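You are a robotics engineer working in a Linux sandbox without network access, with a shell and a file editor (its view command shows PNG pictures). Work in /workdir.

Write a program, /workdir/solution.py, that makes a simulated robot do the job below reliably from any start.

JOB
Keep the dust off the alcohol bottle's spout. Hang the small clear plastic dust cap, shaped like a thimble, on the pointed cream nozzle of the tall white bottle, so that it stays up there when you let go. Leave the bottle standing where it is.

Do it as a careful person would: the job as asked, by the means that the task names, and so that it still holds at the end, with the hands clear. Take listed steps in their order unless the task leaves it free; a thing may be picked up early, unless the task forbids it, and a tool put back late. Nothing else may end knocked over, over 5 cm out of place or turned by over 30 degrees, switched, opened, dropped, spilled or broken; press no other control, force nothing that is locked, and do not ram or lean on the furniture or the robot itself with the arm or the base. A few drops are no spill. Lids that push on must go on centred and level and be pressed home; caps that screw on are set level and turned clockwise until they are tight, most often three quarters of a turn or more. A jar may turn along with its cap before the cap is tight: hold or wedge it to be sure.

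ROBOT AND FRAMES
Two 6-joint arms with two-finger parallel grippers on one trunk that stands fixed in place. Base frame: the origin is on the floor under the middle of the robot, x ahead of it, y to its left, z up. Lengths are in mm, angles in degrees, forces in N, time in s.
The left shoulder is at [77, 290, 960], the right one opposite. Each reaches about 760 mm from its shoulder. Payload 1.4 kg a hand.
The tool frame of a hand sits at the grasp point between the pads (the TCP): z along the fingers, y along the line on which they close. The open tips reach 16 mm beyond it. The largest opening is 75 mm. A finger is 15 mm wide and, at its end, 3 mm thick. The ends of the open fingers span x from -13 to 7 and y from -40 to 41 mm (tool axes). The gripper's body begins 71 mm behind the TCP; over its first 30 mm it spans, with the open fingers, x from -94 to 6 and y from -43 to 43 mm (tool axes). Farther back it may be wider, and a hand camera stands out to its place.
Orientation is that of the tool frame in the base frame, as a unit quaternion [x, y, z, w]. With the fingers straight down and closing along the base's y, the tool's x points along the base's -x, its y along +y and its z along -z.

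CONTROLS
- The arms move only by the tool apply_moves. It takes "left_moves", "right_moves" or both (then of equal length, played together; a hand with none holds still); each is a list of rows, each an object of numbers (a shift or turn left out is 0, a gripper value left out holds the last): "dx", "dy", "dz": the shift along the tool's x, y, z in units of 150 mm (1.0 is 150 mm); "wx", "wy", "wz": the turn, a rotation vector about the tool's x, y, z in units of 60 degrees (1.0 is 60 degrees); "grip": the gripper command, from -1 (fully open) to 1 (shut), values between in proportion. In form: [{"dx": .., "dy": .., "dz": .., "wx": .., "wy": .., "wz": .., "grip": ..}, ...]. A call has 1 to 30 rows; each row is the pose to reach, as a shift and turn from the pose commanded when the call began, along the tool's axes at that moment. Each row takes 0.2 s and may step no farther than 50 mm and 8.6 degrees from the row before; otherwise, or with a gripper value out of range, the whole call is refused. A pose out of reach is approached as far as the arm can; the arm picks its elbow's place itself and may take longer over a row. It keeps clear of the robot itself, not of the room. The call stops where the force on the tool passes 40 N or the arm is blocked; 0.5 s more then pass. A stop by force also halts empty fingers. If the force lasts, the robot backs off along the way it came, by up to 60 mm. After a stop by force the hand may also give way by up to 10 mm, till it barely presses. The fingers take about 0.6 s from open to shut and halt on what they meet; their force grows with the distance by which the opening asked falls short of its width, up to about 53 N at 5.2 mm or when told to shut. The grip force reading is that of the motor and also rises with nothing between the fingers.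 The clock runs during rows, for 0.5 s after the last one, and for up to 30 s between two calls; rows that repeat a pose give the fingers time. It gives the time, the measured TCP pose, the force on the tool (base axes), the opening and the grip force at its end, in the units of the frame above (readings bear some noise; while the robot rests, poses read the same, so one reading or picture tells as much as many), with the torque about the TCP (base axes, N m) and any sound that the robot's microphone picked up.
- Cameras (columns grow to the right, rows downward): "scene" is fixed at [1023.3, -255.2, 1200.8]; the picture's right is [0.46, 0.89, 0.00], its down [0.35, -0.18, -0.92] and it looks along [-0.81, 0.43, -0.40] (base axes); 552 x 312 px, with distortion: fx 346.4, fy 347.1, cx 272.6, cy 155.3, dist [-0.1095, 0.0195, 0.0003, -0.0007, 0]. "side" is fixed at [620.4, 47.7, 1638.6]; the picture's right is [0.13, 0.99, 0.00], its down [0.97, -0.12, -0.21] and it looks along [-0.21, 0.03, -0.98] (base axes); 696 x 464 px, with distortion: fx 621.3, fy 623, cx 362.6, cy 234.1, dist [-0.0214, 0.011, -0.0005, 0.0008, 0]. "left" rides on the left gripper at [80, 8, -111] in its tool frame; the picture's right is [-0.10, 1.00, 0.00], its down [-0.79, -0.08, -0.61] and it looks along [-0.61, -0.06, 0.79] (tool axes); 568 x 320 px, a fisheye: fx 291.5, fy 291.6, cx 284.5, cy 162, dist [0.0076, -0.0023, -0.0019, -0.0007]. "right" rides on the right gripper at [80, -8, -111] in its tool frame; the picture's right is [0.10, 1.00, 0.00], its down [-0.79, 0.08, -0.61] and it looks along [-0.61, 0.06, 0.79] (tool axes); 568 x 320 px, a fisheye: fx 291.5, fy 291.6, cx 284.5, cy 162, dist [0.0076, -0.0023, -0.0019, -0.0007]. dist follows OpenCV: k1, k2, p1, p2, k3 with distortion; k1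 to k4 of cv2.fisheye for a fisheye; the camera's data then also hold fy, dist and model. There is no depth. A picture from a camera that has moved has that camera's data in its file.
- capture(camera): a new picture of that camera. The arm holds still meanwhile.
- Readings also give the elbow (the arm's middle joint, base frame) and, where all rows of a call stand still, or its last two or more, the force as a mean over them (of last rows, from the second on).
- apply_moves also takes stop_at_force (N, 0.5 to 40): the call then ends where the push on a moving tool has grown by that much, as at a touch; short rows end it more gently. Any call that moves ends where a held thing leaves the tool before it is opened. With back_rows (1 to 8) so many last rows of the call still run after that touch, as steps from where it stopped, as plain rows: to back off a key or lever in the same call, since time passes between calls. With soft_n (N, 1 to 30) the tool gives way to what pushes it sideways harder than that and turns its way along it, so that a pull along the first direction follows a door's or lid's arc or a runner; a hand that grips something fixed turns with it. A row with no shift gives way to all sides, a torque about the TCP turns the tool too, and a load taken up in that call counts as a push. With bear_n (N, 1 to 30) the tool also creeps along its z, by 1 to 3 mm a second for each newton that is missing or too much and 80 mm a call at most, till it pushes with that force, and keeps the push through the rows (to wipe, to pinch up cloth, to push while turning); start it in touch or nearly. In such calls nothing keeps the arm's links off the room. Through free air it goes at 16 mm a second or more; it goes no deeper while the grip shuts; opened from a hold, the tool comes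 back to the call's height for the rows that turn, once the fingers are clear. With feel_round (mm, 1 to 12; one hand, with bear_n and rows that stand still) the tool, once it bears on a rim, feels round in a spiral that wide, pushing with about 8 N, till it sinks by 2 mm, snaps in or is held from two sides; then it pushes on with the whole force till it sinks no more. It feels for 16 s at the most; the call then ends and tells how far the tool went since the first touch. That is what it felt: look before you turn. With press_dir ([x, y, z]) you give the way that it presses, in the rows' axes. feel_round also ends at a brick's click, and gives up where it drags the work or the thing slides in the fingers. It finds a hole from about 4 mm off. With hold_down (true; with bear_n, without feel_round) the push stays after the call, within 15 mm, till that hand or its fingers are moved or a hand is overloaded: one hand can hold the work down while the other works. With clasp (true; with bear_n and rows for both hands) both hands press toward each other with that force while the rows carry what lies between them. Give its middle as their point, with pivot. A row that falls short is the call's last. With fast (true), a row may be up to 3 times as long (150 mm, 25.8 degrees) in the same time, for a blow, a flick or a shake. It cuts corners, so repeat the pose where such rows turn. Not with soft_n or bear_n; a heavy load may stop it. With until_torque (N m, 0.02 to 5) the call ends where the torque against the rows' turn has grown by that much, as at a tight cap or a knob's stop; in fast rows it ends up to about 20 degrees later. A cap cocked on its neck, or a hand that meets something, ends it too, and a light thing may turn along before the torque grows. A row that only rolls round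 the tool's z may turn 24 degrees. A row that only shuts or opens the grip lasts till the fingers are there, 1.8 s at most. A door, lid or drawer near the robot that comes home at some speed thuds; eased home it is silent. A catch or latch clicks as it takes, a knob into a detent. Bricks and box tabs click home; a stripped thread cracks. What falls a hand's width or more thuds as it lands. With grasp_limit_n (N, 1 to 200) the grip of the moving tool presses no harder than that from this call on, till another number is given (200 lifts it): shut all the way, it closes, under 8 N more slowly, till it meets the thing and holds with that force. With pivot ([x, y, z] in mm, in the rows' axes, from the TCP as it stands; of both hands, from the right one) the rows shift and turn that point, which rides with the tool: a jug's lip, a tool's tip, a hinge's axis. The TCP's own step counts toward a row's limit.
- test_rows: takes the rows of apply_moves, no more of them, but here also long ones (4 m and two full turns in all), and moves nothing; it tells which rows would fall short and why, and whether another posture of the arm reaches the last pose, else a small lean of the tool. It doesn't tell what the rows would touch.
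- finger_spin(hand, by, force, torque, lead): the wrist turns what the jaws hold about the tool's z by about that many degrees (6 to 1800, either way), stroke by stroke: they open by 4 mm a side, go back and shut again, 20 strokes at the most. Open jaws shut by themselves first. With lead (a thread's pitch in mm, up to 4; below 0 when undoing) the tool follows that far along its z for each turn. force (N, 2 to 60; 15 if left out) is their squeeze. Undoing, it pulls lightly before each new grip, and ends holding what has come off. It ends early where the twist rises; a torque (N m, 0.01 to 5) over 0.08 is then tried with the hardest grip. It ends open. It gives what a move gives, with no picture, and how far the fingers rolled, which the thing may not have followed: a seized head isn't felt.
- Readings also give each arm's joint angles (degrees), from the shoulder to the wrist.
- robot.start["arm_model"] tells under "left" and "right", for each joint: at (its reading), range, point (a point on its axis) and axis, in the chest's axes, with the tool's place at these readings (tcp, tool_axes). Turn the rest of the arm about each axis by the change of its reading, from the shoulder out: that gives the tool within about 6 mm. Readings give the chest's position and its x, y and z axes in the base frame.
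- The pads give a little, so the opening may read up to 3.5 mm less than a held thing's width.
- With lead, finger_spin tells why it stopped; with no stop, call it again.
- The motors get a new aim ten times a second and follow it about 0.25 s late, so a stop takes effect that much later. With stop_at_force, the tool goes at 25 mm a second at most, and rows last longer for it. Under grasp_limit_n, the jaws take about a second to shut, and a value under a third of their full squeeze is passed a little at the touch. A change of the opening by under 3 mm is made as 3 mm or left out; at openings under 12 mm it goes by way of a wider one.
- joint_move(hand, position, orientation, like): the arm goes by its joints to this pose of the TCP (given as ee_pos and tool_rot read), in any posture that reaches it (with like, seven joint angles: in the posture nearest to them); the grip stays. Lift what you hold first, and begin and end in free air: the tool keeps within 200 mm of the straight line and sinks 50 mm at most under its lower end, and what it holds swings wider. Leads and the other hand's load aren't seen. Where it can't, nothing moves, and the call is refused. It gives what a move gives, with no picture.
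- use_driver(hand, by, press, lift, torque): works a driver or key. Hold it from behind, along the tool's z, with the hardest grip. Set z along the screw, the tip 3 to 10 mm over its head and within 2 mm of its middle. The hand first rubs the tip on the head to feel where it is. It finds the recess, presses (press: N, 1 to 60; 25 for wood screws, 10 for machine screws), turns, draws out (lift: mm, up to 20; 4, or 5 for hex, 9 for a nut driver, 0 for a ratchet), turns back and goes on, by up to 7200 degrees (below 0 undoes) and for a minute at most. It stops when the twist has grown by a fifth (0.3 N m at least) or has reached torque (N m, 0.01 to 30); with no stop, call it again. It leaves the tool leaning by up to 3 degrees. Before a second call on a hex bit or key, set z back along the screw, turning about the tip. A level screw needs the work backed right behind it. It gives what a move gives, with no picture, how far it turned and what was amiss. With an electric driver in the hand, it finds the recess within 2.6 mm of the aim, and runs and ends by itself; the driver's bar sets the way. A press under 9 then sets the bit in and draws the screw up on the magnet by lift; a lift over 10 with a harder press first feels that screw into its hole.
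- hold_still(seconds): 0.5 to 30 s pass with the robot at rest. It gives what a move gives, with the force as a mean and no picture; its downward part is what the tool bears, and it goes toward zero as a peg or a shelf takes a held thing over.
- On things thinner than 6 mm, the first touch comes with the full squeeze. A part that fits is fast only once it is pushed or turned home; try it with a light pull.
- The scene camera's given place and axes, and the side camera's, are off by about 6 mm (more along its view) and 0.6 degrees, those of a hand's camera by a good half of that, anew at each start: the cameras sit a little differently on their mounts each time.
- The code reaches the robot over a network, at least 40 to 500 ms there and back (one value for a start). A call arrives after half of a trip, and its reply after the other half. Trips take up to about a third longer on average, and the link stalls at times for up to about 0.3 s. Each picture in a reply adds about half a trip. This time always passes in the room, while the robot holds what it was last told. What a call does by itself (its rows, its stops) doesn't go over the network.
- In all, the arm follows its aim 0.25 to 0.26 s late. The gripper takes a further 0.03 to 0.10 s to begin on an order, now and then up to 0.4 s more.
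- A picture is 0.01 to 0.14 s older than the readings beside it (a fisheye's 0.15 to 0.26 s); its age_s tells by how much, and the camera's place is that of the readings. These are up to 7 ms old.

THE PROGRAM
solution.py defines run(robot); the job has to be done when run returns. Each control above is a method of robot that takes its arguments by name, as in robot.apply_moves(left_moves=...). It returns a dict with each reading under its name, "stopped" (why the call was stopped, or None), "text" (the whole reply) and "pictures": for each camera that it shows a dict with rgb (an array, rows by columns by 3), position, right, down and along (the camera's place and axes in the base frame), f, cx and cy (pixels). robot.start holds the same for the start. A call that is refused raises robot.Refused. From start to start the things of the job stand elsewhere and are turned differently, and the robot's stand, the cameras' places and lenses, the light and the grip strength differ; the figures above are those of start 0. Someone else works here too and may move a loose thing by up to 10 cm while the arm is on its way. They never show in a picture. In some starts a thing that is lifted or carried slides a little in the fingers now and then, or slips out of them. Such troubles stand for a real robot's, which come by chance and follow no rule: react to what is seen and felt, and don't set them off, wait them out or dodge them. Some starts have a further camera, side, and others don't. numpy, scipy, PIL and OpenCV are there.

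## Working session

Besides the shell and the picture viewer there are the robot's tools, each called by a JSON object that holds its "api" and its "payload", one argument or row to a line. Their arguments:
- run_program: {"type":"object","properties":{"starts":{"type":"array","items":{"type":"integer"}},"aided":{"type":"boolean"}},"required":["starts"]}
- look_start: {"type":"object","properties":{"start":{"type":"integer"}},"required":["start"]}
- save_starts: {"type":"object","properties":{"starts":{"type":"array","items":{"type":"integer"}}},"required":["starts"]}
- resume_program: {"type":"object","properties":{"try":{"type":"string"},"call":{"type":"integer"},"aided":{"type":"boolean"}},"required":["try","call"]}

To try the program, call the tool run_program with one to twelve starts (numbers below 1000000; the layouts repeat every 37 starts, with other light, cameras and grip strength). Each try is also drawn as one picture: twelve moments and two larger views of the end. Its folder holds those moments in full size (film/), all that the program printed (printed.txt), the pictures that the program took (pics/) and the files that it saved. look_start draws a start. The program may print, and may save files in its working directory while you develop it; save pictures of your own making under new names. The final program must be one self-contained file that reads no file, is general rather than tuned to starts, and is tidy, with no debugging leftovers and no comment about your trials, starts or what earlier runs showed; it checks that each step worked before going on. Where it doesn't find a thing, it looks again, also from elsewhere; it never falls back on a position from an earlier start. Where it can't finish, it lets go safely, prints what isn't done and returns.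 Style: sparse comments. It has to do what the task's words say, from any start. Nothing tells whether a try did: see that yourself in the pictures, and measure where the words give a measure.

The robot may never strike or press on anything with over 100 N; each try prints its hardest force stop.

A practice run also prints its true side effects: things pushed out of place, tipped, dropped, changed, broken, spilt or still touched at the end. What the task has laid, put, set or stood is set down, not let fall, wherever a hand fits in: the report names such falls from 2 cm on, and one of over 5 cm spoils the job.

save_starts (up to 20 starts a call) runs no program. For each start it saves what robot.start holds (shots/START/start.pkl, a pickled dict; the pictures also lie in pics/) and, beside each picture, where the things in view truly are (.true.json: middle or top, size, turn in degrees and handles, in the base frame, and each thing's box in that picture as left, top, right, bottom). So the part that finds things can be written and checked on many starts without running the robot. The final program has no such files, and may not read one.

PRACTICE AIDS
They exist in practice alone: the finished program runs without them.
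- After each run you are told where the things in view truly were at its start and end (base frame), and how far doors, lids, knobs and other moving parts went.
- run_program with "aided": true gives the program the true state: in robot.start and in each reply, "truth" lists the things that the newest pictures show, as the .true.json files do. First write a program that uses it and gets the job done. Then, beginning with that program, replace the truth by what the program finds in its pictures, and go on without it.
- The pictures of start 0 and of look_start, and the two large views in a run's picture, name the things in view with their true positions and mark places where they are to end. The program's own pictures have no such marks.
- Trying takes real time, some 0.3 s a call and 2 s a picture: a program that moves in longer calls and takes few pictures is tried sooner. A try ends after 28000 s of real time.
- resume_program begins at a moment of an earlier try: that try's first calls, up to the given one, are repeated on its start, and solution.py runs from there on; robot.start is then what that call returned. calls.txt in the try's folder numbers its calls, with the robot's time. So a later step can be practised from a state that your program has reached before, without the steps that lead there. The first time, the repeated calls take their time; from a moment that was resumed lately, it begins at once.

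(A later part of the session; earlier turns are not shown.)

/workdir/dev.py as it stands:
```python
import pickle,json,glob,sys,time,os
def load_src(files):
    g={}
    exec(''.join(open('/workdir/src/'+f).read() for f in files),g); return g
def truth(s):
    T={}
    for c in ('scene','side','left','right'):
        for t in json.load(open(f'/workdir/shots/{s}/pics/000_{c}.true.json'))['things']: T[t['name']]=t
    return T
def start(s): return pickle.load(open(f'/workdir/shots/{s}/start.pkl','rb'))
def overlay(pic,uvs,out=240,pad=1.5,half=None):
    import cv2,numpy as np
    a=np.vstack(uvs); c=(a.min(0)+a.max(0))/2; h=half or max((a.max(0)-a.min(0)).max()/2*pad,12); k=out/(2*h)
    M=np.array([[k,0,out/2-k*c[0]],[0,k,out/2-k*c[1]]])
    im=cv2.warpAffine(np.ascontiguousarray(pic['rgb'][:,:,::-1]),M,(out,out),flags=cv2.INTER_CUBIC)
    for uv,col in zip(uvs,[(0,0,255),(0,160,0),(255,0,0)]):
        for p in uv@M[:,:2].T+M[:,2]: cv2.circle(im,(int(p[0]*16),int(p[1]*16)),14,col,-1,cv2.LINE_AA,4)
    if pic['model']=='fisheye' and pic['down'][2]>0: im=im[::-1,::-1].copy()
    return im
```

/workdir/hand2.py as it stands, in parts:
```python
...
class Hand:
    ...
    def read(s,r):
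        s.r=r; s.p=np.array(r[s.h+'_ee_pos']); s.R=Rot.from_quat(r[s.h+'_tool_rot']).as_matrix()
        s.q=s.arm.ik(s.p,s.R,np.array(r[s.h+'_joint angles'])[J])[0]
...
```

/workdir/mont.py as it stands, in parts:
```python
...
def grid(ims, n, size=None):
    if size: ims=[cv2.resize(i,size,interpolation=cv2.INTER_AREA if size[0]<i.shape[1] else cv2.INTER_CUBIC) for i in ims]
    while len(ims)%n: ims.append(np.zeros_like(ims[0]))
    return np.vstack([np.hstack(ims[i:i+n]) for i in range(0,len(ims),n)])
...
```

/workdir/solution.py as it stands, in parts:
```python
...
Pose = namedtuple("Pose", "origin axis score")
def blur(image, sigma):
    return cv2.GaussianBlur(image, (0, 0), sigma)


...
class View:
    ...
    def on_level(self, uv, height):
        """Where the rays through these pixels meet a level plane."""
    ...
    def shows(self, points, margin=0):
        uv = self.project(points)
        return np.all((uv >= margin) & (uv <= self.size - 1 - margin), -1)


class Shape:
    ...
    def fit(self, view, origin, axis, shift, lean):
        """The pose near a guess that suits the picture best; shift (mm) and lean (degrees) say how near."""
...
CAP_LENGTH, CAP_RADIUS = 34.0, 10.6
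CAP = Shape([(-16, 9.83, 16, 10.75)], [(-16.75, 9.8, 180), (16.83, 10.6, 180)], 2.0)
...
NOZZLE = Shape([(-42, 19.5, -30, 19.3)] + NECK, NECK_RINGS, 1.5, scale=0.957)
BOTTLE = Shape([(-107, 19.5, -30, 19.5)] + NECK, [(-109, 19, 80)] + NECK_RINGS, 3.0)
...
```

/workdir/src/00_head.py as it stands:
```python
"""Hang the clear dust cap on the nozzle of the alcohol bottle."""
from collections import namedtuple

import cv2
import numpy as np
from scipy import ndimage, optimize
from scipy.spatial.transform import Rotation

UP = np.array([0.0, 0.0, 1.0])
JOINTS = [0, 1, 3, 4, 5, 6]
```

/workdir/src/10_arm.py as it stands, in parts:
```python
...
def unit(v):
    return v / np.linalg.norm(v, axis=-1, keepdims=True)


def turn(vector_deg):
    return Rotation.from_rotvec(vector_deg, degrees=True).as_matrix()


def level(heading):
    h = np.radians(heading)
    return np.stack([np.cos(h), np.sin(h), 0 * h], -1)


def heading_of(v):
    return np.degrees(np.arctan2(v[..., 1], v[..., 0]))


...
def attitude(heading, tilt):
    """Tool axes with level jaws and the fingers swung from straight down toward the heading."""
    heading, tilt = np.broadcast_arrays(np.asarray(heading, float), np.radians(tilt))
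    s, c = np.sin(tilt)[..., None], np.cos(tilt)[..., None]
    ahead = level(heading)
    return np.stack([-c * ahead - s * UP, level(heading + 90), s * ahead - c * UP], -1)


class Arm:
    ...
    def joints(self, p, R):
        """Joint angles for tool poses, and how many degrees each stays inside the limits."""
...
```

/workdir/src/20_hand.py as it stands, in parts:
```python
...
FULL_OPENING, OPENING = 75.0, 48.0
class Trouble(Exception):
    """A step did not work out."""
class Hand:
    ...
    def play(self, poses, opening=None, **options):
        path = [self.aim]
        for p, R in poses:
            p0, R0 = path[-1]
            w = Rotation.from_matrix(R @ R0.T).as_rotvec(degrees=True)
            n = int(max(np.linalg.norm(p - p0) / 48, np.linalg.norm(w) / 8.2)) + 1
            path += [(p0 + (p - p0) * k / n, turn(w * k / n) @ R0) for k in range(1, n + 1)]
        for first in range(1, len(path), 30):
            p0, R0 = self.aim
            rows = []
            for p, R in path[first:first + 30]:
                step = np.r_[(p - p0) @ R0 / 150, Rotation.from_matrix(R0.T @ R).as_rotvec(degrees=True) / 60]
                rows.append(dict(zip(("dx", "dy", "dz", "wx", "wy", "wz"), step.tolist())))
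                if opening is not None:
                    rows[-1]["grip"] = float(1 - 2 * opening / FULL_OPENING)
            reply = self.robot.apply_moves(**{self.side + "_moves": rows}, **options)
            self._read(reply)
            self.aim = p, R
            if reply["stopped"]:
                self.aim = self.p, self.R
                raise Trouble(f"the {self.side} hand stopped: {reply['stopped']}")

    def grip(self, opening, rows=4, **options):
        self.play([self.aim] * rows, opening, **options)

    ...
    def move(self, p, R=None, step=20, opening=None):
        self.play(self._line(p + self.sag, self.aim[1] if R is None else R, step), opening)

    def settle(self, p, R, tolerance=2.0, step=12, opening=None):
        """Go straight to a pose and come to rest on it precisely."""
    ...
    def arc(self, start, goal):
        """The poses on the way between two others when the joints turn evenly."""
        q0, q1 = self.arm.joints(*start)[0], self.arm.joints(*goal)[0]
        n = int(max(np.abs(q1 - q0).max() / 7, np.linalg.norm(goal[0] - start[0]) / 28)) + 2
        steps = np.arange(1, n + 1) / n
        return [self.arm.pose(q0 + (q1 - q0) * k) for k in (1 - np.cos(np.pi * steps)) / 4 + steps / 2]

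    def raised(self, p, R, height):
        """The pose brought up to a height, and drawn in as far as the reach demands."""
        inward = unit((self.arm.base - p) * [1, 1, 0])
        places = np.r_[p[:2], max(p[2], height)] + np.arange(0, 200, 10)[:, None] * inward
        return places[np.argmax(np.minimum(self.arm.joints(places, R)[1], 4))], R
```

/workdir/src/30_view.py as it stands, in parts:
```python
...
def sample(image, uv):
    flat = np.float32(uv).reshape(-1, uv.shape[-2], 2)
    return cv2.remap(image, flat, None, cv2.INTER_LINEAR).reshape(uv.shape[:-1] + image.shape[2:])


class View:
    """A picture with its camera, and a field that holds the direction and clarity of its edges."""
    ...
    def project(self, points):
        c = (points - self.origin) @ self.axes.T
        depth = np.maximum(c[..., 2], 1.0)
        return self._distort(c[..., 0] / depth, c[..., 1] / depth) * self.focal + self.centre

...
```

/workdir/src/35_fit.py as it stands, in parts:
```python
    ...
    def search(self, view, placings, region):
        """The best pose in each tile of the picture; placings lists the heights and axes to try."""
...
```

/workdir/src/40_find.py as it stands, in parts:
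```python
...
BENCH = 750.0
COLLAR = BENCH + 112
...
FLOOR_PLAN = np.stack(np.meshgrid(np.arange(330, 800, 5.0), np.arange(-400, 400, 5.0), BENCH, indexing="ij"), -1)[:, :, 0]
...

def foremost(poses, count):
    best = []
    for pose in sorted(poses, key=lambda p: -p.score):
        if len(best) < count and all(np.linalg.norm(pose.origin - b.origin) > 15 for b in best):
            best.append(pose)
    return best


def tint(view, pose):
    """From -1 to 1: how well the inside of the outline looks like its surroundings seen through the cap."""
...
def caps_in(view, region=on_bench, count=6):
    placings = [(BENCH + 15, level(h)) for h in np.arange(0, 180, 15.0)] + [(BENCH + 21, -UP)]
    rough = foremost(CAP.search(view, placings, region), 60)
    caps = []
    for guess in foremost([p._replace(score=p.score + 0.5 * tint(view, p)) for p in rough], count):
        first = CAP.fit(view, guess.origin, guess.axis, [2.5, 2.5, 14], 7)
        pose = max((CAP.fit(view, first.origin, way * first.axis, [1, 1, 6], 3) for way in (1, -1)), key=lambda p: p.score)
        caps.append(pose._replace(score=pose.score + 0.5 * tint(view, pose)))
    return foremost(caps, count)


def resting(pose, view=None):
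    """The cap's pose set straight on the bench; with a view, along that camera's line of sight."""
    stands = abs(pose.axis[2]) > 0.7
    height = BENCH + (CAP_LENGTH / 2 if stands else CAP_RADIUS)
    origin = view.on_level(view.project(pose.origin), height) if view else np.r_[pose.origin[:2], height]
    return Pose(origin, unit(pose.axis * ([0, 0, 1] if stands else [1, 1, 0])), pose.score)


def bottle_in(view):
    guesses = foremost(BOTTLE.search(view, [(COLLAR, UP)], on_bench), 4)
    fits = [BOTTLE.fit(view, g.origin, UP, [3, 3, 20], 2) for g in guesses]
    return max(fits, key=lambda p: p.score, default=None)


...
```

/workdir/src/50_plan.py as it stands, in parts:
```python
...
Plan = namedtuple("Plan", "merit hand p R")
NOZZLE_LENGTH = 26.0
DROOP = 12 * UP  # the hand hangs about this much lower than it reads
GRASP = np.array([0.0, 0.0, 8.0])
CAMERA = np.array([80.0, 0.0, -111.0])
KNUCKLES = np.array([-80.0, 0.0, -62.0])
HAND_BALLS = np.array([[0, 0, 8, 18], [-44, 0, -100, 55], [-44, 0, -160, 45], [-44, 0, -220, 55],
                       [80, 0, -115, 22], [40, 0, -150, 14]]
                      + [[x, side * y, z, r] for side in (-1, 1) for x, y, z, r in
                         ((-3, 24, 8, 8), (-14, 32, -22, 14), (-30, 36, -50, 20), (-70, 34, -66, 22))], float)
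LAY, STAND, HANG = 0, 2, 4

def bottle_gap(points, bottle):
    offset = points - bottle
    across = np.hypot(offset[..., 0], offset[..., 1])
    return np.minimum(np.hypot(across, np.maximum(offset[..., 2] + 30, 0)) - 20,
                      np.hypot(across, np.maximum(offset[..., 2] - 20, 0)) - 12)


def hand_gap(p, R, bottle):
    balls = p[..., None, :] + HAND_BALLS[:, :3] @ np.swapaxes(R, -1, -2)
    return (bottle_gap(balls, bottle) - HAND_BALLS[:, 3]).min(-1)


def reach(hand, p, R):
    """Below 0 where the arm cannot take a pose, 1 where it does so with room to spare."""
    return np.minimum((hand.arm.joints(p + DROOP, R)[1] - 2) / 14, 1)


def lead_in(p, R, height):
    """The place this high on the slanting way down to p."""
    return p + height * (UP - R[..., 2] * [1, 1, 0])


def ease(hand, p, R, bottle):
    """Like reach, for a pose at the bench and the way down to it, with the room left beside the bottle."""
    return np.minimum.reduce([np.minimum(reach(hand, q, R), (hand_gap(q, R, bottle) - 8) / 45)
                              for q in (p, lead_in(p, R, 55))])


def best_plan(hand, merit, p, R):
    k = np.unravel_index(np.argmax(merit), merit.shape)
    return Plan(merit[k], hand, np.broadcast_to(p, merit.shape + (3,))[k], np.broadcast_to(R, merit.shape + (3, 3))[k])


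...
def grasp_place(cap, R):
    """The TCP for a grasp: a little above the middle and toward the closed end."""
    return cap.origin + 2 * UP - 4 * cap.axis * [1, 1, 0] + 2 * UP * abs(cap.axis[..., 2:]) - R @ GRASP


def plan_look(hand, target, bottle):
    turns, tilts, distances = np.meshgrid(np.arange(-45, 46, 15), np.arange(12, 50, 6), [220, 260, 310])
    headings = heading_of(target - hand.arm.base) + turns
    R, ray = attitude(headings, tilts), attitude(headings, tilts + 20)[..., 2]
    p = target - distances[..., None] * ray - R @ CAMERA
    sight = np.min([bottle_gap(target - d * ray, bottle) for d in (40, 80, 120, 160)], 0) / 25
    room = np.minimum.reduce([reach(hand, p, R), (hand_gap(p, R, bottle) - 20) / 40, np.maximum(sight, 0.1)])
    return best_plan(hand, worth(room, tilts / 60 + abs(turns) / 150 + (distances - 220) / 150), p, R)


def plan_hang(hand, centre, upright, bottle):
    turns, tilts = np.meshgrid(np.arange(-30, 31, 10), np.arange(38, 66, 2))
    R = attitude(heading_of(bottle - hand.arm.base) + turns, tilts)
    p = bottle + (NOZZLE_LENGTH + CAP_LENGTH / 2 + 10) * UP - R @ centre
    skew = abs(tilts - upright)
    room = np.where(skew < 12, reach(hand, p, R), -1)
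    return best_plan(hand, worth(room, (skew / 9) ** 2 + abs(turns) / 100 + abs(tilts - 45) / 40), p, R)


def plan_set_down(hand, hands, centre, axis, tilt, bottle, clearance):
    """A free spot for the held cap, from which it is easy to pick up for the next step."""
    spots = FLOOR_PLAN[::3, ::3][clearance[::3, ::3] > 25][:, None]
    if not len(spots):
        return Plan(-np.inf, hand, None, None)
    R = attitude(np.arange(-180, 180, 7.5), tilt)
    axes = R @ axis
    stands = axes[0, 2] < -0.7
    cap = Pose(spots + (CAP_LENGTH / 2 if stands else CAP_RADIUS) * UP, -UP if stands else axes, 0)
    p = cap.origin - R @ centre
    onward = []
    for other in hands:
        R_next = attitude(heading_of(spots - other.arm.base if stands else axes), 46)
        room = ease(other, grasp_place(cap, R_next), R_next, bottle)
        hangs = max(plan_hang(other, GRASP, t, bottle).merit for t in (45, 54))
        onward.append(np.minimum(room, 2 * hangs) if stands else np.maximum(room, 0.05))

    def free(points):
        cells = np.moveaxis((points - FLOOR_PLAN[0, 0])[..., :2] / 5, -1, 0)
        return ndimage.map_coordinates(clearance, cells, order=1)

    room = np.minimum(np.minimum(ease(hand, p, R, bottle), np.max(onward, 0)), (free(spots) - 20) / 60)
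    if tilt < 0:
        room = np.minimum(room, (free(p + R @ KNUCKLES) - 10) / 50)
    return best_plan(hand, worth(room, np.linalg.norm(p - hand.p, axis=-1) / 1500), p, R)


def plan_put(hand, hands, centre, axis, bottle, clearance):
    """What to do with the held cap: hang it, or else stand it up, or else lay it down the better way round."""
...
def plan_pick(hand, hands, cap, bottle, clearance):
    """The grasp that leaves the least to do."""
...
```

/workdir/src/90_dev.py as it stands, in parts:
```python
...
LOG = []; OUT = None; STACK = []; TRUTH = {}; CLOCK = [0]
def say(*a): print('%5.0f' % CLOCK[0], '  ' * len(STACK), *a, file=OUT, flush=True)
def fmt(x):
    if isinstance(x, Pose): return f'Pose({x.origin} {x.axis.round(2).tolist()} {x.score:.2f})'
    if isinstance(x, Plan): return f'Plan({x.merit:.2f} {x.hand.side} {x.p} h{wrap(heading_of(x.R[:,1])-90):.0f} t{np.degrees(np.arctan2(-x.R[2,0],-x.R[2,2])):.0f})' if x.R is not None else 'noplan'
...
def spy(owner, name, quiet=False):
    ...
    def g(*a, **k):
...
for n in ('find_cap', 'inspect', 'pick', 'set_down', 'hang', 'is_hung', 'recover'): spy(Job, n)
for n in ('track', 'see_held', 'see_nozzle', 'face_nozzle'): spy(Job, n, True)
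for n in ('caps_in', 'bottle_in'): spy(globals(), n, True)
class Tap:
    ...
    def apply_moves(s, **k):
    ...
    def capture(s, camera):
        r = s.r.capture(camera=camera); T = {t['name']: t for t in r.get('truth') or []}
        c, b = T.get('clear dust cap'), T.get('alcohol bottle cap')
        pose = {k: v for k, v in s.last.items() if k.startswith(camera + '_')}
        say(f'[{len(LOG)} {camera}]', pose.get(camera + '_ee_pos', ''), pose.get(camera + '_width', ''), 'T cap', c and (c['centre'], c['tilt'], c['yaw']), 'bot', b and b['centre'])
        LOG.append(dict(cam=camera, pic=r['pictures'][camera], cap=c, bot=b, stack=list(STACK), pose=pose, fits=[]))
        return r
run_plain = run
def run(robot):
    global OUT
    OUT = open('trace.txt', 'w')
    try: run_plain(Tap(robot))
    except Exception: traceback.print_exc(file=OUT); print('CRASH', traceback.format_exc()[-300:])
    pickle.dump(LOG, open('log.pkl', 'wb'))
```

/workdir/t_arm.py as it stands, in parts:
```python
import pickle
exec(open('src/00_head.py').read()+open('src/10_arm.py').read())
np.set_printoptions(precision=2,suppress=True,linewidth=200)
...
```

```bash
cd /workdir; python - <<'E'
import re,glob,numpy as np
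for d in sorted(glob.glob('runs/01[123]_*')):
    first=None
    for l in open(d+'/trace.txt'):
        m=re.search(r'\[(\d+ \w+)\]',l)
        if m: cam=m.group(1)
        m=re.search(r'bottle_in = Pose\(\[(.*?)\].* ([\d.]+)\)',l)
        if m:
            p=np.array(m.group(1).split(),float); first=p if first is None else first
            far=np.linalg.norm((p-first)[:2])>30; s=float(m.group(2))
            if (far and s>0.6) or (not far and s<0.72): print(d[5:],cam,p,first,s)
E
```

```text
012_start104 31 side [626.  128.5 829.7] [611.8 128.4 861.5] 0.54
012_start104 50 side [616.5 128.1 836.7] [611.8 128.4 861.5] 0.63
012_start104 51 scene [599.1 156.  855.1] [611.8 128.4 861.5] 0.9
012_start105 22 scene [609.4  71.1 851.9] [587.8  95.  857.6] 0.64
012_start107 14 side [726.9 104.2 843.4] [658.  122.8 864. ] 0.68
012_start107 16 side [726.7 104.4 849.7] [658.  122.8 864. ] 0.67
012_start107 21 side [663.3 127.1 846.3] [658.  122.8 864. ] 0.65
012_start107 29 side [726.8 104.2 848.1] [658.  122.8 864. ] 0.67
012_start108 73 side [ 607.3 -193.9  862.2] [559.5 169.8 870.4] 0.64
012_start108 120 side [ 607.2 -191.9  844.8] [559.5 169.8 870.4] 0.68
012_start110 46 scene [653.9  72.8 854.5] [670.4  47.5 853.1] 1.02
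012_start111 199 side [450.9 214.4 850.7] [534.7 159.2 858.3] 0.61
013_start201 8 side [466.5 138.  862.8] [471.3 143.7 856.5] 0.59
013_start204 22 side [461.8 161.9 864.1] [653.7  67.6 863.4] 0.64
013_start205 0 side [554.9  49.1 857.6] [554.9  49.1 857.6] 0.68
013_start208 23 side [404.9 154.7 870. ] [652.   56.4 858.9] 0.64
013_start209 27 side [611.7 109.1 871. ] [617.1 107.5 854.3] 0.52
```

```bash
cd /workdir; export OMP_NUM_THREADS=1; cat > t_in.py <<'E'
from dev import *
G=load_src(['00_head.py','10_arm.py','30_view.py','35_fit.py','40_find.py']); globals().update(G)
np.set_printoptions(precision=2,suppress=True,linewidth=200)
def bl(v,n,hs,xs):
    across=unit(np.cross(n[1],n[0]-v.origin))
    h,x=(g.reshape(-1,1) for g in np.meshgrid(hs,xs)); c=sample(v.colour,v.project(n[0]+h*n[1]+x*across))+.05
    return np.median(np.log(c[:,2]/c[:,0]))
for d in sorted(glob.glob('runs/01[23]_*')):
    L=pickle.load(open(d+'/log.pkl','rb')); out=[]
    for e in L[:45]:
        F=dict(e['fits'])
        if 'see_nozzle' in F:
            v=View(e['pic']); n=F['see_nozzle'][0]; c=F['see_held'][0]; off=c[0]+17*c[1]-n[0]; up=unit(UP+n[1]); h=off@up
            out.append('%.0f/%.0f:%.2f'%(h,np.linalg.norm(off-h*up),bl(v,n,range(14,22),(-1,0,1))-bl(v,n,range(-13,-7),(-4,0,4))))
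    print(d[14:],*out)
E
time python t_in.py;  grep -h see_nozzle runs/013*/trace.txt runs/012*/trace.txt | awk '{print $NF}' | tr -d ')' | sort | head -12| tr '\n' ' '
```

```text
100 42/23:-0.05 35/3:-0.05 15/9:-0.06 1/15:-0.02 45/23:-0.02 34/3:-0.04 18/1:0.07 2/2:0.08
101 43/22:-0.05 35/1:-0.03 26/6:-0.05 27/9:-0.02 44/21:-0.02 35/1:-0.04 37/4:-0.04 25/4:-0.04 5/2:0.06 0/1:0.08
102 35/20:-0.02 33/2:-0.04 22/2:0.03 1/4:0.07
103 36/21:-0.02 33/1:-0.02 18/3:0.09 2/5:0.09
104 40/18:-0.04 36/1:-0.04 25/4:-0.03 7/2:0.08 1/3:0.10
105 44/23:-0.04 35/2:-0.04 22/5:-0.06 0/2:0.07
106 39/19:-0.00 35/2:-0.01 28/2:-0.01 28/4:-0.00 38/19:-0.02 34/3:-0.01 20/4:0.09 5/3:0.08 2/3:0.08
107 40/17:-0.04 35/1:-0.04 27/1:-0.05 27/2:-0.02 42/22:-0.04 34/1:-0.03 34/2:-0.04 25/1:-0.03 4/6:0.08
108 43/26:-0.06 32/1:-0.03 21/3:0.05 -1/5:0.08
109 43/21:-0.04 35/2:-0.03 7/2:0.06 0/0:0.06
110 38/15:-0.03 29/3:-0.04 28/5:-0.03 42/13:-0.04 42/16:-0.06 32/5:-0.03 6/3:0.06 1/1:0.06
111 34/16:-0.03 33/3:-0.00 21/2:0.10 2/1:0.12
200 36/23:-0.02 34/1:-0.04 24/1:-0.01 4/0:0.08
201 40/22:-0.02 34/2:-0.03 23/2:-0.01 2/0:0.10
202 39/23:0.00 37/1:-0.00 23/2:0.01 8/1:0.09 -0/3:0.11
203 38/20:-0.06 33/1:-0.03 15/1:0.05 4/1:0.06 0/1:0.07
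204 37/25:-0.05 35/1:-0.03 9/3:0.05 0/1:0.07
205 41/21:-0.01 35/1:-0.00 23/2:0.02 4/2:0.10 0/1:0.12
206 44/22:-0.01 34/2:-0.01 21/3:0.07 3/1:0.07
207 38/24:-0.02 34/1:-0.03 24/3:-0.02 4/1:0.08
208 37/26:-0.04 35/2:-0.04 18/4:0.06 6/1:0.05 0/1:0.07
209 37/23:-0.05 34/1:-0.06 24/1:-0.03 3/1:0.08
0.67 0.69 0.71 0.72 0.73 0.73 0.73 0.74 0.75 0.76 0.76 0.76 
real	0m3.308s
user	0m2.664s
sys	0m0.550s
```

```bash
cd /workdir; cp -r src src_v1; cp solution.py sol_v1.py; python - <<'E'
s=open('src/40_find.py').read()
a=s.index("def bottle_in(view):")
s=s[:a]+'''def bottle_in(view, least):
    """The middle of the top of the bottle's collar, if the bottle matches at least this well."""
    guesses = foremost(BOTTLE.search(view, [(COLLAR, UP)], on_bench), 4)
    pose = max((BOTTLE.fit(view, g.origin, UP, [3, 3, 20], 2) for g in guesses), key=score_of, default=None)
    if pose is None or pose.score < least:
        return None
    foot = view.on_level(view.project(pose.origin - 109 * pose.axis), COLLAR - 109)
    return np.r_[(pose.origin[:2] + foot[:2]) / 2, COLLAR]


def blueness(view, nozzle, heights, offsets):
    across = unit(np.cross(nozzle.axis, nozzle.origin - view.origin))
    h, x = (grid.reshape(-1, 1) for grid in np.meshgrid(heights, offsets))
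    colour = sample(view.colour, view.project(nozzle.origin + h * nozzle.axis + x * across)) + 0.05
    return np.log(colour[:, 2] / colour[:, 0])


def cone_tint(view, nozzle):
    """How much bluer the cone is than its collar; each wall of the cap in front of it adds about 0.11."""
    return (np.median(blueness(view, nozzle, range(12, 21), (-1, 0, 1)))
            - np.median(blueness(view, nozzle, range(-13, -7), (-4, 0, 4))))


def flank_tint(view, nozzle):
    """How much bluer the background is just beside the tip than a cap's width farther out."""
    return np.median(blueness(view, nozzle, range(18, 32), (-7, 7)) - blueness(view, nozzle, range(18, 32), (-14, 14)))


class Bench:
    """Where the bottle stands, and which parts of the bench are known to be free."""

    def __init__(self):
        self.bottle = None
        self.bare = np.zeros(FLOOR_PLAN.shape[:2], bool)
        self.mat = self.bare.copy()
        self.add(self.bare)

    def survey(self, view):
        uv, shown = view.project(FLOOR_PLAN), view.shows(FLOOR_PLAN)
        shade = np.log((sample(view.colour, uv) + 0.1) / (view.white + 0.1))
        plain = sample(blur(view.energy, 1.0), uv) < 1.2e-3
        white = shown & plain & (shade.mean(-1) > -0.3) & (np.ptp(shade, axis=-1) < 0.1)
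        labels = ndimage.label(ndimage.binary_opening(white, iterations=2))[0]
        self.mat |= shown & (shade[..., 2] - shade[..., 0] > 0.4)
        self.add(labels == 1 + np.argmax(np.bincount(labels.ravel(), minlength=2)[1:]))

    def add(self, bare):
        self.bare |= bare
        in_front = np.cumsum(self.bare.sum(1) > 10)[:, None] == 0
        things = ndimage.binary_opening(~(self.bare | self.mat | in_front), iterations=3)
        self.bare_width = 5 * ndimage.distance_transform_edt(ndimage.binary_closing(self.bare, iterations=3))
        self.open_width = 5 * ndimage.distance_transform_edt(~things)

    @staticmethod
    def _at(widths, points):
        cells = np.moveaxis((points - FLOOR_PLAN[0, 0])[..., :2] / 5, -1, 0)
        return ndimage.map_coordinates(widths, cells.reshape(2, -1), order=1, mode="nearest").reshape(cells.shape[1:])

    def bare_around(self, points):
        """How far the plain white top extends round these points."""
        return self._at(self.bare_width, points)

    def open_around(self, points):
        """How far these points are from anything that stands on the bench or the mat."""
        return self._at(self.open_width, points)

    def bottle_gap(self, points):
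        offset = points - self.bottle
        across = np.hypot(offset[..., 0], offset[..., 1])
        return np.minimum(np.hypot(across, np.maximum(offset[..., 2] + 30, 0)) - 20,
                          np.hypot(across, np.maximum(offset[..., 2] - 20, 0)) - 12)
'''
s=s.replace("def foremost(poses, count):","def score_of(pose):\n    return pose.score\n\n\ndef foremost(poses, count):").replace("sorted(poses, key=lambda p: -p.score)","sorted(poses, key=score_of, reverse=True)").replace("key=lambda p: p.score","key=score_of")
open('src/40_find.py','w').write(s)

s=open('src/50_plan.py').read()
a=s.index("def bottle_gap("); b=s.index("def hand_gap(")
s=s[:a]+s[b:]
s=s.replace("bottle, clearance)","bench)").replace("(bottle_gap(balls, bottle)","(bench.bottle_gap(balls)").replace("bottle_gap(target - d * ray, bottle)","bench.bottle_gap(target - d * ray)")
s=s.replace(", bottle)",", bench)").replace("heading_of(bottle - ","heading_of(bench.bottle - ").replace("p = bottle + ","p = bench.bottle + ")
s=s.replace("clearance[::3, ::3]","bench.bare_width[::3, ::3]")
a=s.index("    def free(points):"); b=s.index("    room = np.minimum(np.minimum(ease(")
s=s[:a].rstrip('\n')+'\n'+s[b:]
s=s.replace("free(spots)","bench.bare_around(spots)").replace("free(p + R @ KNUCKLES)","bench.bare_around(p + R @ KNUCKLES)")
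a=s.index("def ease("); b=s.index("def best_plan(")
s=s[:a]+'''def ease(hand, p, R, bench):
    """Like reach, for a pose at the bench and the way down to it, with the room left for hand and camera."""
    camera = p + R @ CAMERA
    room = np.where(camera[..., 2] < BENCH + 70, (bench.open_around(camera) - 15) / 30, 1)
    for place in (p, lead_in(p, R, LEAD_IN)):
        room = np.minimum.reduce([room, reach(hand, place, R), (hand_gap(place, R, bench) - 8) / 45])
    return room


'''+s[b:]
s=s.replace("NOZZLE_LENGTH = 26.0\n","NOZZLE_LENGTH, LEAD_IN = 26.0, 52.0\n")
open('src/50_plan.py','w').write(s)
E
cat > src/60_job.py <<'E'


# ---------------------------------------------------------------- the job

class Job:
    def __init__(self, robot):
        self.robot = robot
        self.hands = [Hand(robot, side) for side in ("right", "left")]
        self.hand = self.hands[0]
        self.cameras = [name for name in ("side", "scene") if name in robot.start["pictures"]]
        self.bench = Bench()
        self.cap = None  # the cap's pose on the bench
        self.held = None  # the cap's pose in the tool frame
        self.way_back = None  # the plan that returns the held cap to where it was taken
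        self.bare_cone = None  # the tint of the uncovered nozzle; set while the cap may be on it
        self.rejected = []
        self.misses = 0

    def view(self, camera=None):
        camera = camera or self.hand.side
        return View(self.robot.capture(camera=camera)["pictures"][camera])

    # ---- getting about

    def route(self, hand, goal):
        """Straight on where the way is short and clear of bottle and bench, else over the top."""
        def lowest(p, R):
            return (p[2] + HAND_BALLS[:, :3] @ R[2] - HAND_BALLS[:, 3]).min()

        def gap(p, R):
            return np.inf if self.bench.bottle is None else hand_gap(p - DROOP, R, self.bench)

        up, over = hand.raised(*hand.aim, COLLAR + 90), hand.raised(*goal, COLLAR + 90)
        room = min(45, gap(*hand.aim) - 3, gap(*goal) - 3)
        floor = min(BENCH + 70, lowest(*hand.aim) - 5, lowest(*goal) - 5)
        near = np.linalg.norm((goal[0] - hand.aim[0])[:2]) < 130
        for stops in [[], [over], [up]] * int(near) + [[up, over]]:
            stops = [hand.aim, *stops, goal]
            path = [pose for a, b in zip(stops, stops[1:]) for pose in hand.arc(a, b)]
            if all(gap(*pose) >= room and lowest(*pose) >= floor for pose in path):
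                break
        return path

    def park(self, hand):
        outward = np.sign(hand.arm.base[1]) * 15.0
        p = hand.arm.base + 250 * level(outward) + (BENCH + 280) * UP
        if np.linalg.norm(hand.aim[0] - p) > 20:
            hand.play(self.route(hand, (p, attitude(outward, 10))))

    def travel(self, hand, p, R):
        for other in self.hands:
            if other is not hand:
                self.park(other)
        self.hand = hand
        hand.play(self.route(hand, (p + hand.sag, R)), None if self.held else OPENING)

    def approach(self, hand, p, R):
        self.travel(hand, p, R)
        if self.watch_bottle():
            raise Trouble("the bottle has been moved")

    # ---- looking for things

    def surveys(self):
        """Views of the whole bench from the hands."""
        for hand, heading in zip(self.hands * 2, (35.0, -20.0, 5.0, -45.0)):
            if hand is self.hand or not self.held:
                self.travel(hand, hand.arm.base + 300 * level(heading) + (BENCH + 250) * UP, attitude(heading, 30))
                yield self.view()

    def watch_bottle(self):
        """Whether a fixed camera shows the bottle in a new place; an arm may well hide it from them."""
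        for name in self.cameras:
            place = bottle_in(self.view(name), 0.75)
            if place is not None:
                moved = np.linalg.norm(place - self.bench.bottle) > 35
                if moved:
                    self.bench.bottle = place
                return moved
        return False

    def find_bottle(self):
        views = []
        for view in chain(map(self.view, self.cameras), self.surveys()):
            views.append(view)
            place = bottle_in(view, 0.75)
            if place is not None:
                self.bench.bottle = place
                return
        places = [place for place in (bottle_in(view, 0.5) for view in views) if place is not None]
        for a, b in combinations(places, 2):
            if np.linalg.norm(a - b) < 35:
                self.bench.bottle = (a + b) / 2
                return
        raise Trouble("the bottle is not to be seen")

    def inspect(self, place):
        """Look at a place from close by; keeps the cap's pose if it is thereabouts."""
        plans = [plan_look(hand, place, self.bench) for hand in self.hands]
        again = any(np.linalg.norm(place - old) < 40 for old in self.rejected)
        plan = max(plans, key=lambda plan: plan.merit + 0.4 * ((plan.hand is self.hand) != again))
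        if plan.merit > 0:
            self.travel(plan.hand, plan.p, plan.R)
            view = self.view()
            self.bench.survey(view)
            cap = cap_near(view, place, 160)
            if cap:
                self.cap, self.bare_cone = resting(cap), None
                return True
        self.rejected.append(place)
        return False

    def try_sightings(self, views, count):
        sightings = []
        for view in views:
            self.bench.survey(view)
            sightings += [resting(pose, view) for pose in caps_in(view)]
        sightings = [pose._replace(score=pose.score - 0.25 * sum(
            np.linalg.norm(pose.origin - old) < 40 for old in self.rejected)) for pose in sightings]
        for _ in range(count):
            best = max(sightings, key=score_of, default=None)
            if best is None or best.score < 0.6:
                break
            if self.inspect(best.origin):
                return True
            sightings = [pose for pose in sightings if np.linalg.norm(pose.origin - best.origin) > 50]
        return False

    def find_cap(self):
        for hand in self.hands:
            if hand.p[0] > 400:
                self.park(hand)
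        if not (self.try_sightings(map(self.view, self.cameras), 2) or self.try_sightings(self.surveys(), 3)):
            raise Trouble("the cap is not to be seen")

    # ---- handling the cap

    def track(self, cap):
        pose = CAP.fit(self.view(), cap.origin, cap.axis, [5, 5, 1.5], 4)
        if pose.score < 0.55:
            raise Trouble("lost sight of the cap")
        return pose

    def pick(self):
        """Take the cap, unless it turns out to lie otherwise than thought."""
        known, self.cap = self.cap, None
        self.bench.add(np.linalg.norm(FLOOR_PLAN - known.origin, axis=-1) < 42)
        plans = [plan_pick(hand, self.hands, known, self.bench) for hand in self.hands]
        merit, hand, p, R = max(plans, key=lambda plan: plan.merit + 0.1 * (plan.hand is self.hand))
        if merit < 0:
            raise Trouble("the cap is out of reach")
        self.approach(hand, lead_in(p, R, LEAD_IN), R)
        cap = cap_near(self.view(), known.origin, 110)
        if not cap:
            raise Trouble("the cap is not where it was")
        if cap.axis @ known.axis < 0.94 or np.linalg.norm(resting(cap).origin - known.origin) > 30:
            self.cap = resting(cap)
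            return
        for height in (22, 0, 0):
            aligned = turn(np.clip(np.degrees(np.cross(known.axis, cap.axis)), -12, 12) * 0.8) @ R
            if hand.arm.joints(grasp_place(cap, aligned), aligned)[1] < 4:
                aligned = R
            hand.settle(lead_in(grasp_place(cap, aligned), aligned, height), aligned)
            cap = self.track(cap)
            miss = np.linalg.norm(grasp_place(cap, hand.R) - hand.p)
            if miss < 3.5:
                break
        if miss > 9:
            raise Trouble("the fingers do not get round the cap")
        self.held = Pose((cap.origin - hand.p) @ hand.R * [1, 0, 1], unit(cap.axis @ hand.R * [1, 0, 1]), 0)
        self.way_back = Plan(0, hand, hand.p, hand.R)
        hand.grip(0, 6, grasp_limit_n=12)
        self.check_grip()
        hand.move(lead_in(hand.p, hand.R, LEAD_IN))
        self.check_grip()

    def check_grip(self):
        if not 15 < self.hand.width < 25:
            raise Trouble("the cap is not in the hand")

    def see_held(self, view):
        """Follow the held cap as it slides; its distance and tilt show badly, so they change only on strong evidence."""
        self.check_grip()
        hand = self.hand
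        origin, axis = hand.p + hand.R @ self.held.origin, hand.R @ self.held.axis
        fits = [(CAP.fit(view, origin, axis, shift, lean), doubt) for shift, lean, doubt in
                (([2, 1, 0.01], 0.01, 0), ([1.5, 6, 0.01], 0.01, 0.06), ([1.5, 7, 2], 12, 0.27))]
        pose = max(fits, key=lambda fit: fit[0].score - fit[1])[0]
        if pose.score > 0.5:
            self.held = Pose((pose.origin - hand.p) @ hand.R, pose.axis @ hand.R, pose.score)

    def let_go(self, away):
        hand = self.hand
        hand.play([(hand.p + hand.sag, hand.aim[1])] * 2)
        self.held = None
        hand.grip(OPENING)
        hand.move(hand.p + away, step=12)

    def set_down(self, plan):
        """Lower the cap until the bench stops the hand, and leave it there."""
        hand = self.hand
        self.approach(hand, plan.p + 65 * UP, plan.R)
        hand.settle(plan.p + 30 * UP, plan.R)
        self.check_grip()
        hand.move(plan.p + 4 * UP, step=4)
        for depth in (4, 12, 20):
            before = hand.p[2]
            hand.move(plan.p - depth * UP, step=4)
            if before - hand.p[2] < 3:
                break
        self.cap = resting(Pose(hand.p + hand.R @ self.held.origin, hand.R @ self.held.axis, 0))
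        self.let_go(45 * UP - 25 * hand.R[:, 2])

    def face_nozzle(self, hand, R, mouth):
        """Stand off the nozzle, where the held cap does not hide it, and find it in the hand's camera."""
        back = unit(-R[:, 2] * [1, 1, 0])
        for aside in (26, -26):
            self.approach(hand, self.bench.bottle + 70 * back + 66 * UP + aside * R[:, 1] - R @ mouth, R)
            view = self.view()
            pose = max((NOZZLE.fit(view, self.bench.bottle + DROOP, UP, shift, 4)
                        for shift in ([9, 9, 14], [22, 12, 30])), key=score_of)
            if pose.score > 0.63:
                self.bench.bottle = np.r_[pose.origin[:2], COLLAR]
                return view, pose
        self.find_bottle()
        raise Trouble("the nozzle is not where it was")

    def hang(self, R):
        hand = self.hand
        back = unit(-R[:, 2] * [1, 1, 0])

        def mouth():
            return self.held.origin + CAP_LENGTH / 2 * self.held.axis

        def measure():
            """The nozzle, its tint, and the offset of the cap's mouth from its axis and above the collar."""
            view = self.view()
            self.see_held(view)
            pose = NOZZLE.fit(view, nozzle.origin, nozzle.axis, [4, 4, 5], 4)
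            if pose.score < 0.58:
                raise Trouble("lost sight of the nozzle")
            if (R @ self.held.axis)[2] > -0.92:
                raise Trouble("the cap has turned in the fingers")
            offset = hand.p + hand.R @ mouth() - pose.origin
            return pose, cone_tint(view, pose), offset - (offset @ up) * up, offset @ up

        view, nozzle = self.face_nozzle(hand, R, mouth())
        self.see_held(view)
        up = unit(UP + nozzle.axis)
        bias = back * (0, 5, -5)[self.misses]
        hand.settle(nozzle.origin + (NOZZLE_LENGTH + 16) * up + 20 * back - R @ mouth(), R)
        nozzle, self.bare_cone, aside, height = measure()
        for _ in range(4):
            hand.settle(nozzle.origin + (NOZZLE_LENGTH + 9) * up + bias - R @ mouth(), R)
            nozzle, shade, aside, height = measure()
            if np.linalg.norm(aside - bias) < 2.8:
                break
        else:
            raise Trouble("the cap does not come to rest over the nozzle")
        for _ in range(5):
            before = height
            hand.move(hand.aim[0] - hand.sag - np.clip(height + 1, 8, 21) * up, step=3)
            nozzle, shade, aside, height = measure()
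            if height < 5 or before - height < 3 or np.linalg.norm(aside - bias) > 8:
                break
        # A nozzle inside the cap is seen through one wall; one before it through none, one behind it through two.
        if height > 11 or np.linalg.norm(aside - bias) > 8 or not 0.055 < shade - self.bare_cone < 0.175:
            self.misses += 1
            raise Trouble("the cap did not go onto the nozzle")
        self.let_go(45 * back + 14 * UP)

    def is_hung(self):
        plan = max((plan_hang(hand, GRASP, 45, self.bench) for hand in self.hands),
                   key=lambda plan: plan.merit + (plan.hand is self.hand))
        view, nozzle = self.face_nozzle(plan.hand, plan.R, GRASP - 22 * (UP @ plan.R))
        return cone_tint(view, nozzle) - self.bare_cone + max(flank_tint(view, nozzle), 0) > 0.07

    def put(self):
        self.see_held(self.view())
        step, plan = plan_put(self.hand, self.hands, self.held.origin, self.held.axis, self.bench)
        if plan.merit < 0 or self.misses > 2:
            self.misses = 0
            self.set_down(self.way_back)
        elif step == HANG:
            self.hang(plan.R)
        else:
            self.set_down(plan)

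    def step(self):
        """Take the job one step further; tells whether it is done."""
        if self.bench.bottle is None:
            self.find_bottle()
        elif self.held:
            self.put()
        elif self.cap:
            self.watch_bottle()
            self.pick()
        elif self.bare_cone is not None and self.is_hung():
            return True
        else:
            self.find_cap()
        return False

    def recover(self):
        hand = self.hand
        if not 15 < hand.width < 25:
            self.held = None
        if not self.held:
            hand.grip(OPENING)
        if hand.p[2] < COLLAR + 85:
            hand.move(hand.raised(hand.p + 50 * UP, hand.aim[1], 0)[0], step=10)

    def withdraw(self):
        if self.held:
            self.set_down(self.way_back)
        for hand in self.hands:
            self.park(hand)


def run(robot):
    job = Job(robot)
    done, setbacks = False, 0
    for _ in range(40):
        try:
            done = job.step()
        except Trouble as trouble:
            print(f"Setback: {trouble}.")
            setbacks += 1
            with suppress(Trouble):
                job.recover()
        if done or setbacks > 9:
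            break
    for _ in range(3):
        try:
            job.withdraw()
            break
        except Trouble as trouble:
            print(f"Setback while withdrawing: {trouble}.")
            with suppress(Trouble):
                job.recover()
    print("The cap hangs on the nozzle." if done else "Not done: the cap does not hang on the nozzle.")
E
python - <<'E'
s=open('src/00_head.py').read()
s=s.replace("from collections import namedtuple\n","from collections import namedtuple\nfrom contextlib import suppress\nfrom itertools import chain, combinations\n").replace("ndimage, optimize","ndimage")
open('src/00_head.py','w').write(s)
s=open('src/10_arm.py').read()
s=s.replace("chain = ","knots = ").replace("chain @","knots @").replace("chain[","knots[").replace("(chain)","(knots)")
open('src/10_arm.py','w').write(s)
s=open('src/20_hand.py').read()
s=s.replace('''            reply = self.robot.apply_moves(**{self.side + "_moves": rows}, **options)
''','''            try:
                reply = self.robot.apply_moves(**{self.side + "_moves": rows}, **options)
            except self.robot.Refused as refusal:
                raise Trouble(f"a move was refused: {refusal}") from refusal
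''')
open('src/20_hand.py','w').write(s)
s=open('src/40_find.py').read()
s=s.replace("def resting(",'''def cap_near(view, place, radius):
    """The cap in a close view: its outline must fit well, and the bench must show through it."""
    caps = caps_in(view, lambda p: np.linalg.norm(p - place, axis=-1) < radius)
    return next((cap for cap in caps if cap.score > 0.85 and tint(view, cap) > 0.2), None)


def resting(''')
open('src/40_find.py','w').write(s)
s=open('src/90_dev.py').read()
s=s.replace("for n in ('track', 'see_held', 'see_nozzle', 'face_nozzle'): spy(Job, n, True)","""_sh = Job.see_held
def see_held(s, v):
    _sh(s, v); h = s.hand; return Pose(h.p + h.R @ s.held.origin, h.R @ s.held.axis, s.held.score)
Job.see_held = see_held
_ct = cone_tint
def cone_tint(v, n):
    r = _ct(v, n); say('see_nozzle =', fmt(n), 'tint %.3f flank %.3f' % (r, flank_tint(v, n))); LOG[-1]['fits'].append(('see_nozzle', [tuple(n)])); return r
for n in ('track', 'see_held', 'face_nozzle'): spy(Job, n, True)""")
s=s.replace("('caps_in', 'bottle_in')","('caps_in', 'bottle_in', 'cap_near')")
s=s.replace("""say(f'[{len(LOG)} {camera}]', pose.get(camera + '_ee_pos', ''), pose.get(camera + '_width', ''), 'T cap', c and (c['centre'], c['tilt'], c['yaw']), 'bot', b and b['centre'])""","""say(f'[{len(LOG)} {camera}]', pose.get(camera + '_ee_pos', ''), pose.get(camera + '_width', ''), *(['T cap', c and (c['centre'], c['tilt'], c['yaw']), 'bot', b and b['centre']] if T else []))""")
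s=s.replace("run_plain = run\n","run_plain = run\nHOOK = [None]\n").replace("    try: run_plain(Tap(robot))","    try: (HOOK[0] or run_plain)(Tap(robot))")
open('src/90_dev.py','w').write(s)
E
cat t_plan.py; cat src/50_plan.py | grep -n "bottle\b\|clearance"
```

```text
from dev import *
globals().update(load_src(['00_head.py','10_arm.py','20_hand.py','30_view.py','35_fit.py','40_find.py','50_plan.py']))
np.set_printoptions(precision=0,suppress=True,linewidth=200)
class Rb: pass
ht=lambda R:(round(heading_of(R[:,1])-90+360*(heading_of(R[:,1])<-90)),round(np.degrees(np.arctan2(-R[2,0],-R[2,2]))))
for s in range(0,37):
    rb=Rb(); rb.start=start(s); T=truth(s); hands=[Hand(rb,x) for x in('right','left')]
    bottle=np.r_[T['alcohol bottle cap']['centre'][:2],862.]; cap=Pose(np.array(T['clear dust cap']['centre'],float),level(0.),1)
    bare=bare_bench(View(rb.start['pictures']['scene']))|(np.linalg.norm(FLOOR_PLAN-cap.origin,axis=-1)<42)
    cl=5*ndimage.distance_transform_edt(ndimage.binary_closing(bare,iterations=3))
    t0=time.time(); lk=plan_look(hands[0],cap.origin,bottle)
    o=f'{s} cap {cap.origin[:2]} bot {bottle[:2]} look {lk.merit:.2f} {ht(lk.R)}'
    for it in range(4):
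        pk=max((plan_pick(h,hands,cap,bottle,cl) for h in hands),key=lambda p:p.merit)
        c,a=(cap.origin-pk.p)@pk.R,cap.axis@pk.R
        step,put=plan_put(pk.hand,hands,c,a,bottle,cl)
        o+=f' | {pk.hand.side[0]} {pk.merit:.2f} {ht(pk.R)}'
        if put.merit<0 or pk.merit<0: o+=' FAIL'; break
        o+=f' >{step} {put.merit:.2f} {ht(put.R)}'
        if step==HANG: break
        cap=resting(Pose(put.p+put.R@c,put.R@a,1)); o+=f' {cap.origin[:2]}'
    print(o,'%.1fs'%(time.time()-t0))
74:    R = attitude(heading_of(bench.bottle - hand.arm.base) + turns, tilts)
75:    p = bench.bottle + (NOZZLE_LENGTH + CAP_LENGTH / 2 + 10) * UP - R @ centre
```

```bash
cd /workdir; export OMP_NUM_THREADS=1; cat > t_plan.py <<'E'
from dev import *
globals().update(load_src(['00_head.py','10_arm.py','20_hand.py','30_view.py','35_fit.py','40_find.py','50_plan.py']))
from mont import grid
np.set_printoptions(precision=0,suppress=True,linewidth=200)
class Rb: pass
ht=lambda R:(round(heading_of(R[:,1])-90+360*(heading_of(R[:,1])<-90)),round(np.degrees(np.arctan2(-R[2,0],-R[2,2]))))
mode=sys.argv[1]; rng=np.random.default_rng(0); ims=[]; cnt={}
for s in range(0,37):
    rb=Rb(); rb.start=start(s); T=truth(s); hands=[Hand(rb,x) for x in('right','left')]
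    B=Bench(); B.bottle=np.r_[T['alcohol bottle cap']['centre'][:2],862.]; cap0=Pose(np.array(T['clear dust cap']['centre'],float),level(0.),1)
    for c in sys.argv[2:]: B.survey(View(rb.start['pictures'][c]))
    B.add(np.linalg.norm(FLOOR_PLAN-cap0.origin,axis=-1)<42)
    if s<8: ims.append(cv2.resize(np.uint8(np.dstack([B.mat*200,B.bare*200,(B.open_width==0)*255]))[::-1,::-1],None,fx=3,fy=3,interpolation=0))
    for k in range(1 if mode=='start' else 3):
        cap=cap0
        while mode!='start':
            cap=Pose(cap0.origin+level(rng.uniform(0,360))*rng.uniform(30,100 if mode=='moved' else 250),level(rng.uniform(0,360)),1)
            if B.open_around(cap.origin)>20 and B.bottle_gap(cap.origin)>20 and cap.origin[0]>cap0.origin[0]-120: break
        o=f'{s} cap {cap.origin[:2]} {heading_of(cap.axis):.0f} bot {B.bottle[:2]}'; seq=''
        for it in range(6):
            pk=max((plan_pick(h,hands,cap,B) for h in hands),key=lambda p:p.merit)
            c,a=(cap.origin-pk.p)@pk.R,cap.axis@pk.R
            step,put=plan_put(pk.hand,hands,c,a,B)
            o+=f' | {pk.hand.side[0]} {pk.merit:.2f} {ht(pk.R)}'
            if put.merit<0 or pk.merit<0: o+=' FAIL'; seq+='X'; break
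            o+=f' >{step} {put.merit:.2f} {ht(put.R)}'; seq+='L S H'[step]
            if step==HANG: break
            cap=resting(Pose(put.p+put.R@c,put.R@a,1)); o+=f' {cap.origin[:2]}'
        cnt[seq]=cnt.get(seq,0)+1
        if seq not in('SH','LSH') and cnt[seq]<9: print(o[:150])
print(cnt); cv2.imwrite('view/a.png',grid(ims,4))
E
python t_plan.py start side scene; python t_plan.py start scene; python t_plan.py moved scene
```

```text
{'SH': 37}
14 cap [587. -20.] 0 bot [568. 162.] | r -10.23 (0, 46) FAIL
{'SH': 36, 'X': 1}
0 cap [607. -45.] -97 bot [538. 156.] | r -10.04 (83, 46) FAIL
1 cap [628.  11.] -165 bot [579.  52.] | r -10.50 (15, 46) FAIL
4 cap [497. -35.] 180 bot [523.  31.] | r -10.01 (0, 46) FAIL
5 cap [646. -90.] -87 bot [526.  53.] | r -11.00 (93, 46) FAIL
5 cap [520. -69.] -77 bot [526.  53.] | r 0.51 (103, 46) >0 0.27 (105, 46) [ 510. -130.] | r 0.58 (-75, 10) >0 0.80 (0, 10) [ 555. -145.] | r 2.88 (0,
6 cap [517. -28.] -104 bot [622. 123.] | r 0.73 (76, 46) >0 0.54 (98, 46) [555. -85.] | l 0.76 (-82, 46) >0 0.64 (-45, 46) [ 570. -130.] | r 2.80 (-45
6 cap [ 615. -127.] 84 bot [622. 123.] | r -11.00 (84, 46) FAIL
7 cap [ 617. -210.] 96 bot [598.  38.] | r -11.00 (96, 46) FAIL
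8 cap [ 612. -134.] 104 bot [536. 107.] | r -11.00 (104, 46) FAIL
9 cap [512. -25.] -134 bot [563.  81.] | r 0.58 (46, 46) >0 0.35 (98, 46) [510. -70.] | l 0.61 (-82, 46) >0 0.76 (-45, 46) [ 540. -100.] | r 2.78 (-45
11 cap [ 585. -115.] 124 bot [478.  74.] | l -10.50 (-56, 46) FAIL
15 cap [ 451. -110.] -143 bot [570.   0.] | r 0.74 (37, 46) >0 0.56 (105, 46) [ 495. -115.] | l 0.75 (-75, 42) >0 0.76 (-52, 42) [ 495. -145.] | r 2.7
20 cap [ 588. -131.] -148 bot [553.  40.] | r 0.54 (32, 25) >0 0.48 (105, 25) [ 525. -145.] | l 0.67 (-75, 46) >0 0.76 (-45, 46) [ 540. -115.] | r 2.6
23 cap [ 558. -131.] -103 bot [650.  55.] | r 0.80 (77, 46) >0 0.65 (98, 46) [ 540. -115.] | r 0.80 (98, 46) >0 0.65 (98, 46) [ 540. -115.] | r 0.80 (
23 cap [ 571. -194.] -140 bot [650.  55.] | r 0.80 (40, 46) >0 0.65 (98, 46) [ 540. -115.] | r 0.80 (98, 46) >0 0.65 (98, 46) [ 540. -115.] | r 0.80 (
36 cap [559. -39.] -180 bot [673.  52.] | r 0.41 (0, 46) >0 0.17 (98, 46) [ 555. -100.] | l 0.40 (-82, 46) >0 0.74 (-37, 46) [ 600. -100.] | r 2.76 (-
{'SH': 50, 'LSH': 34, 'X': 19, 'LLSH': 6, 'LLLLLL': 2}
```

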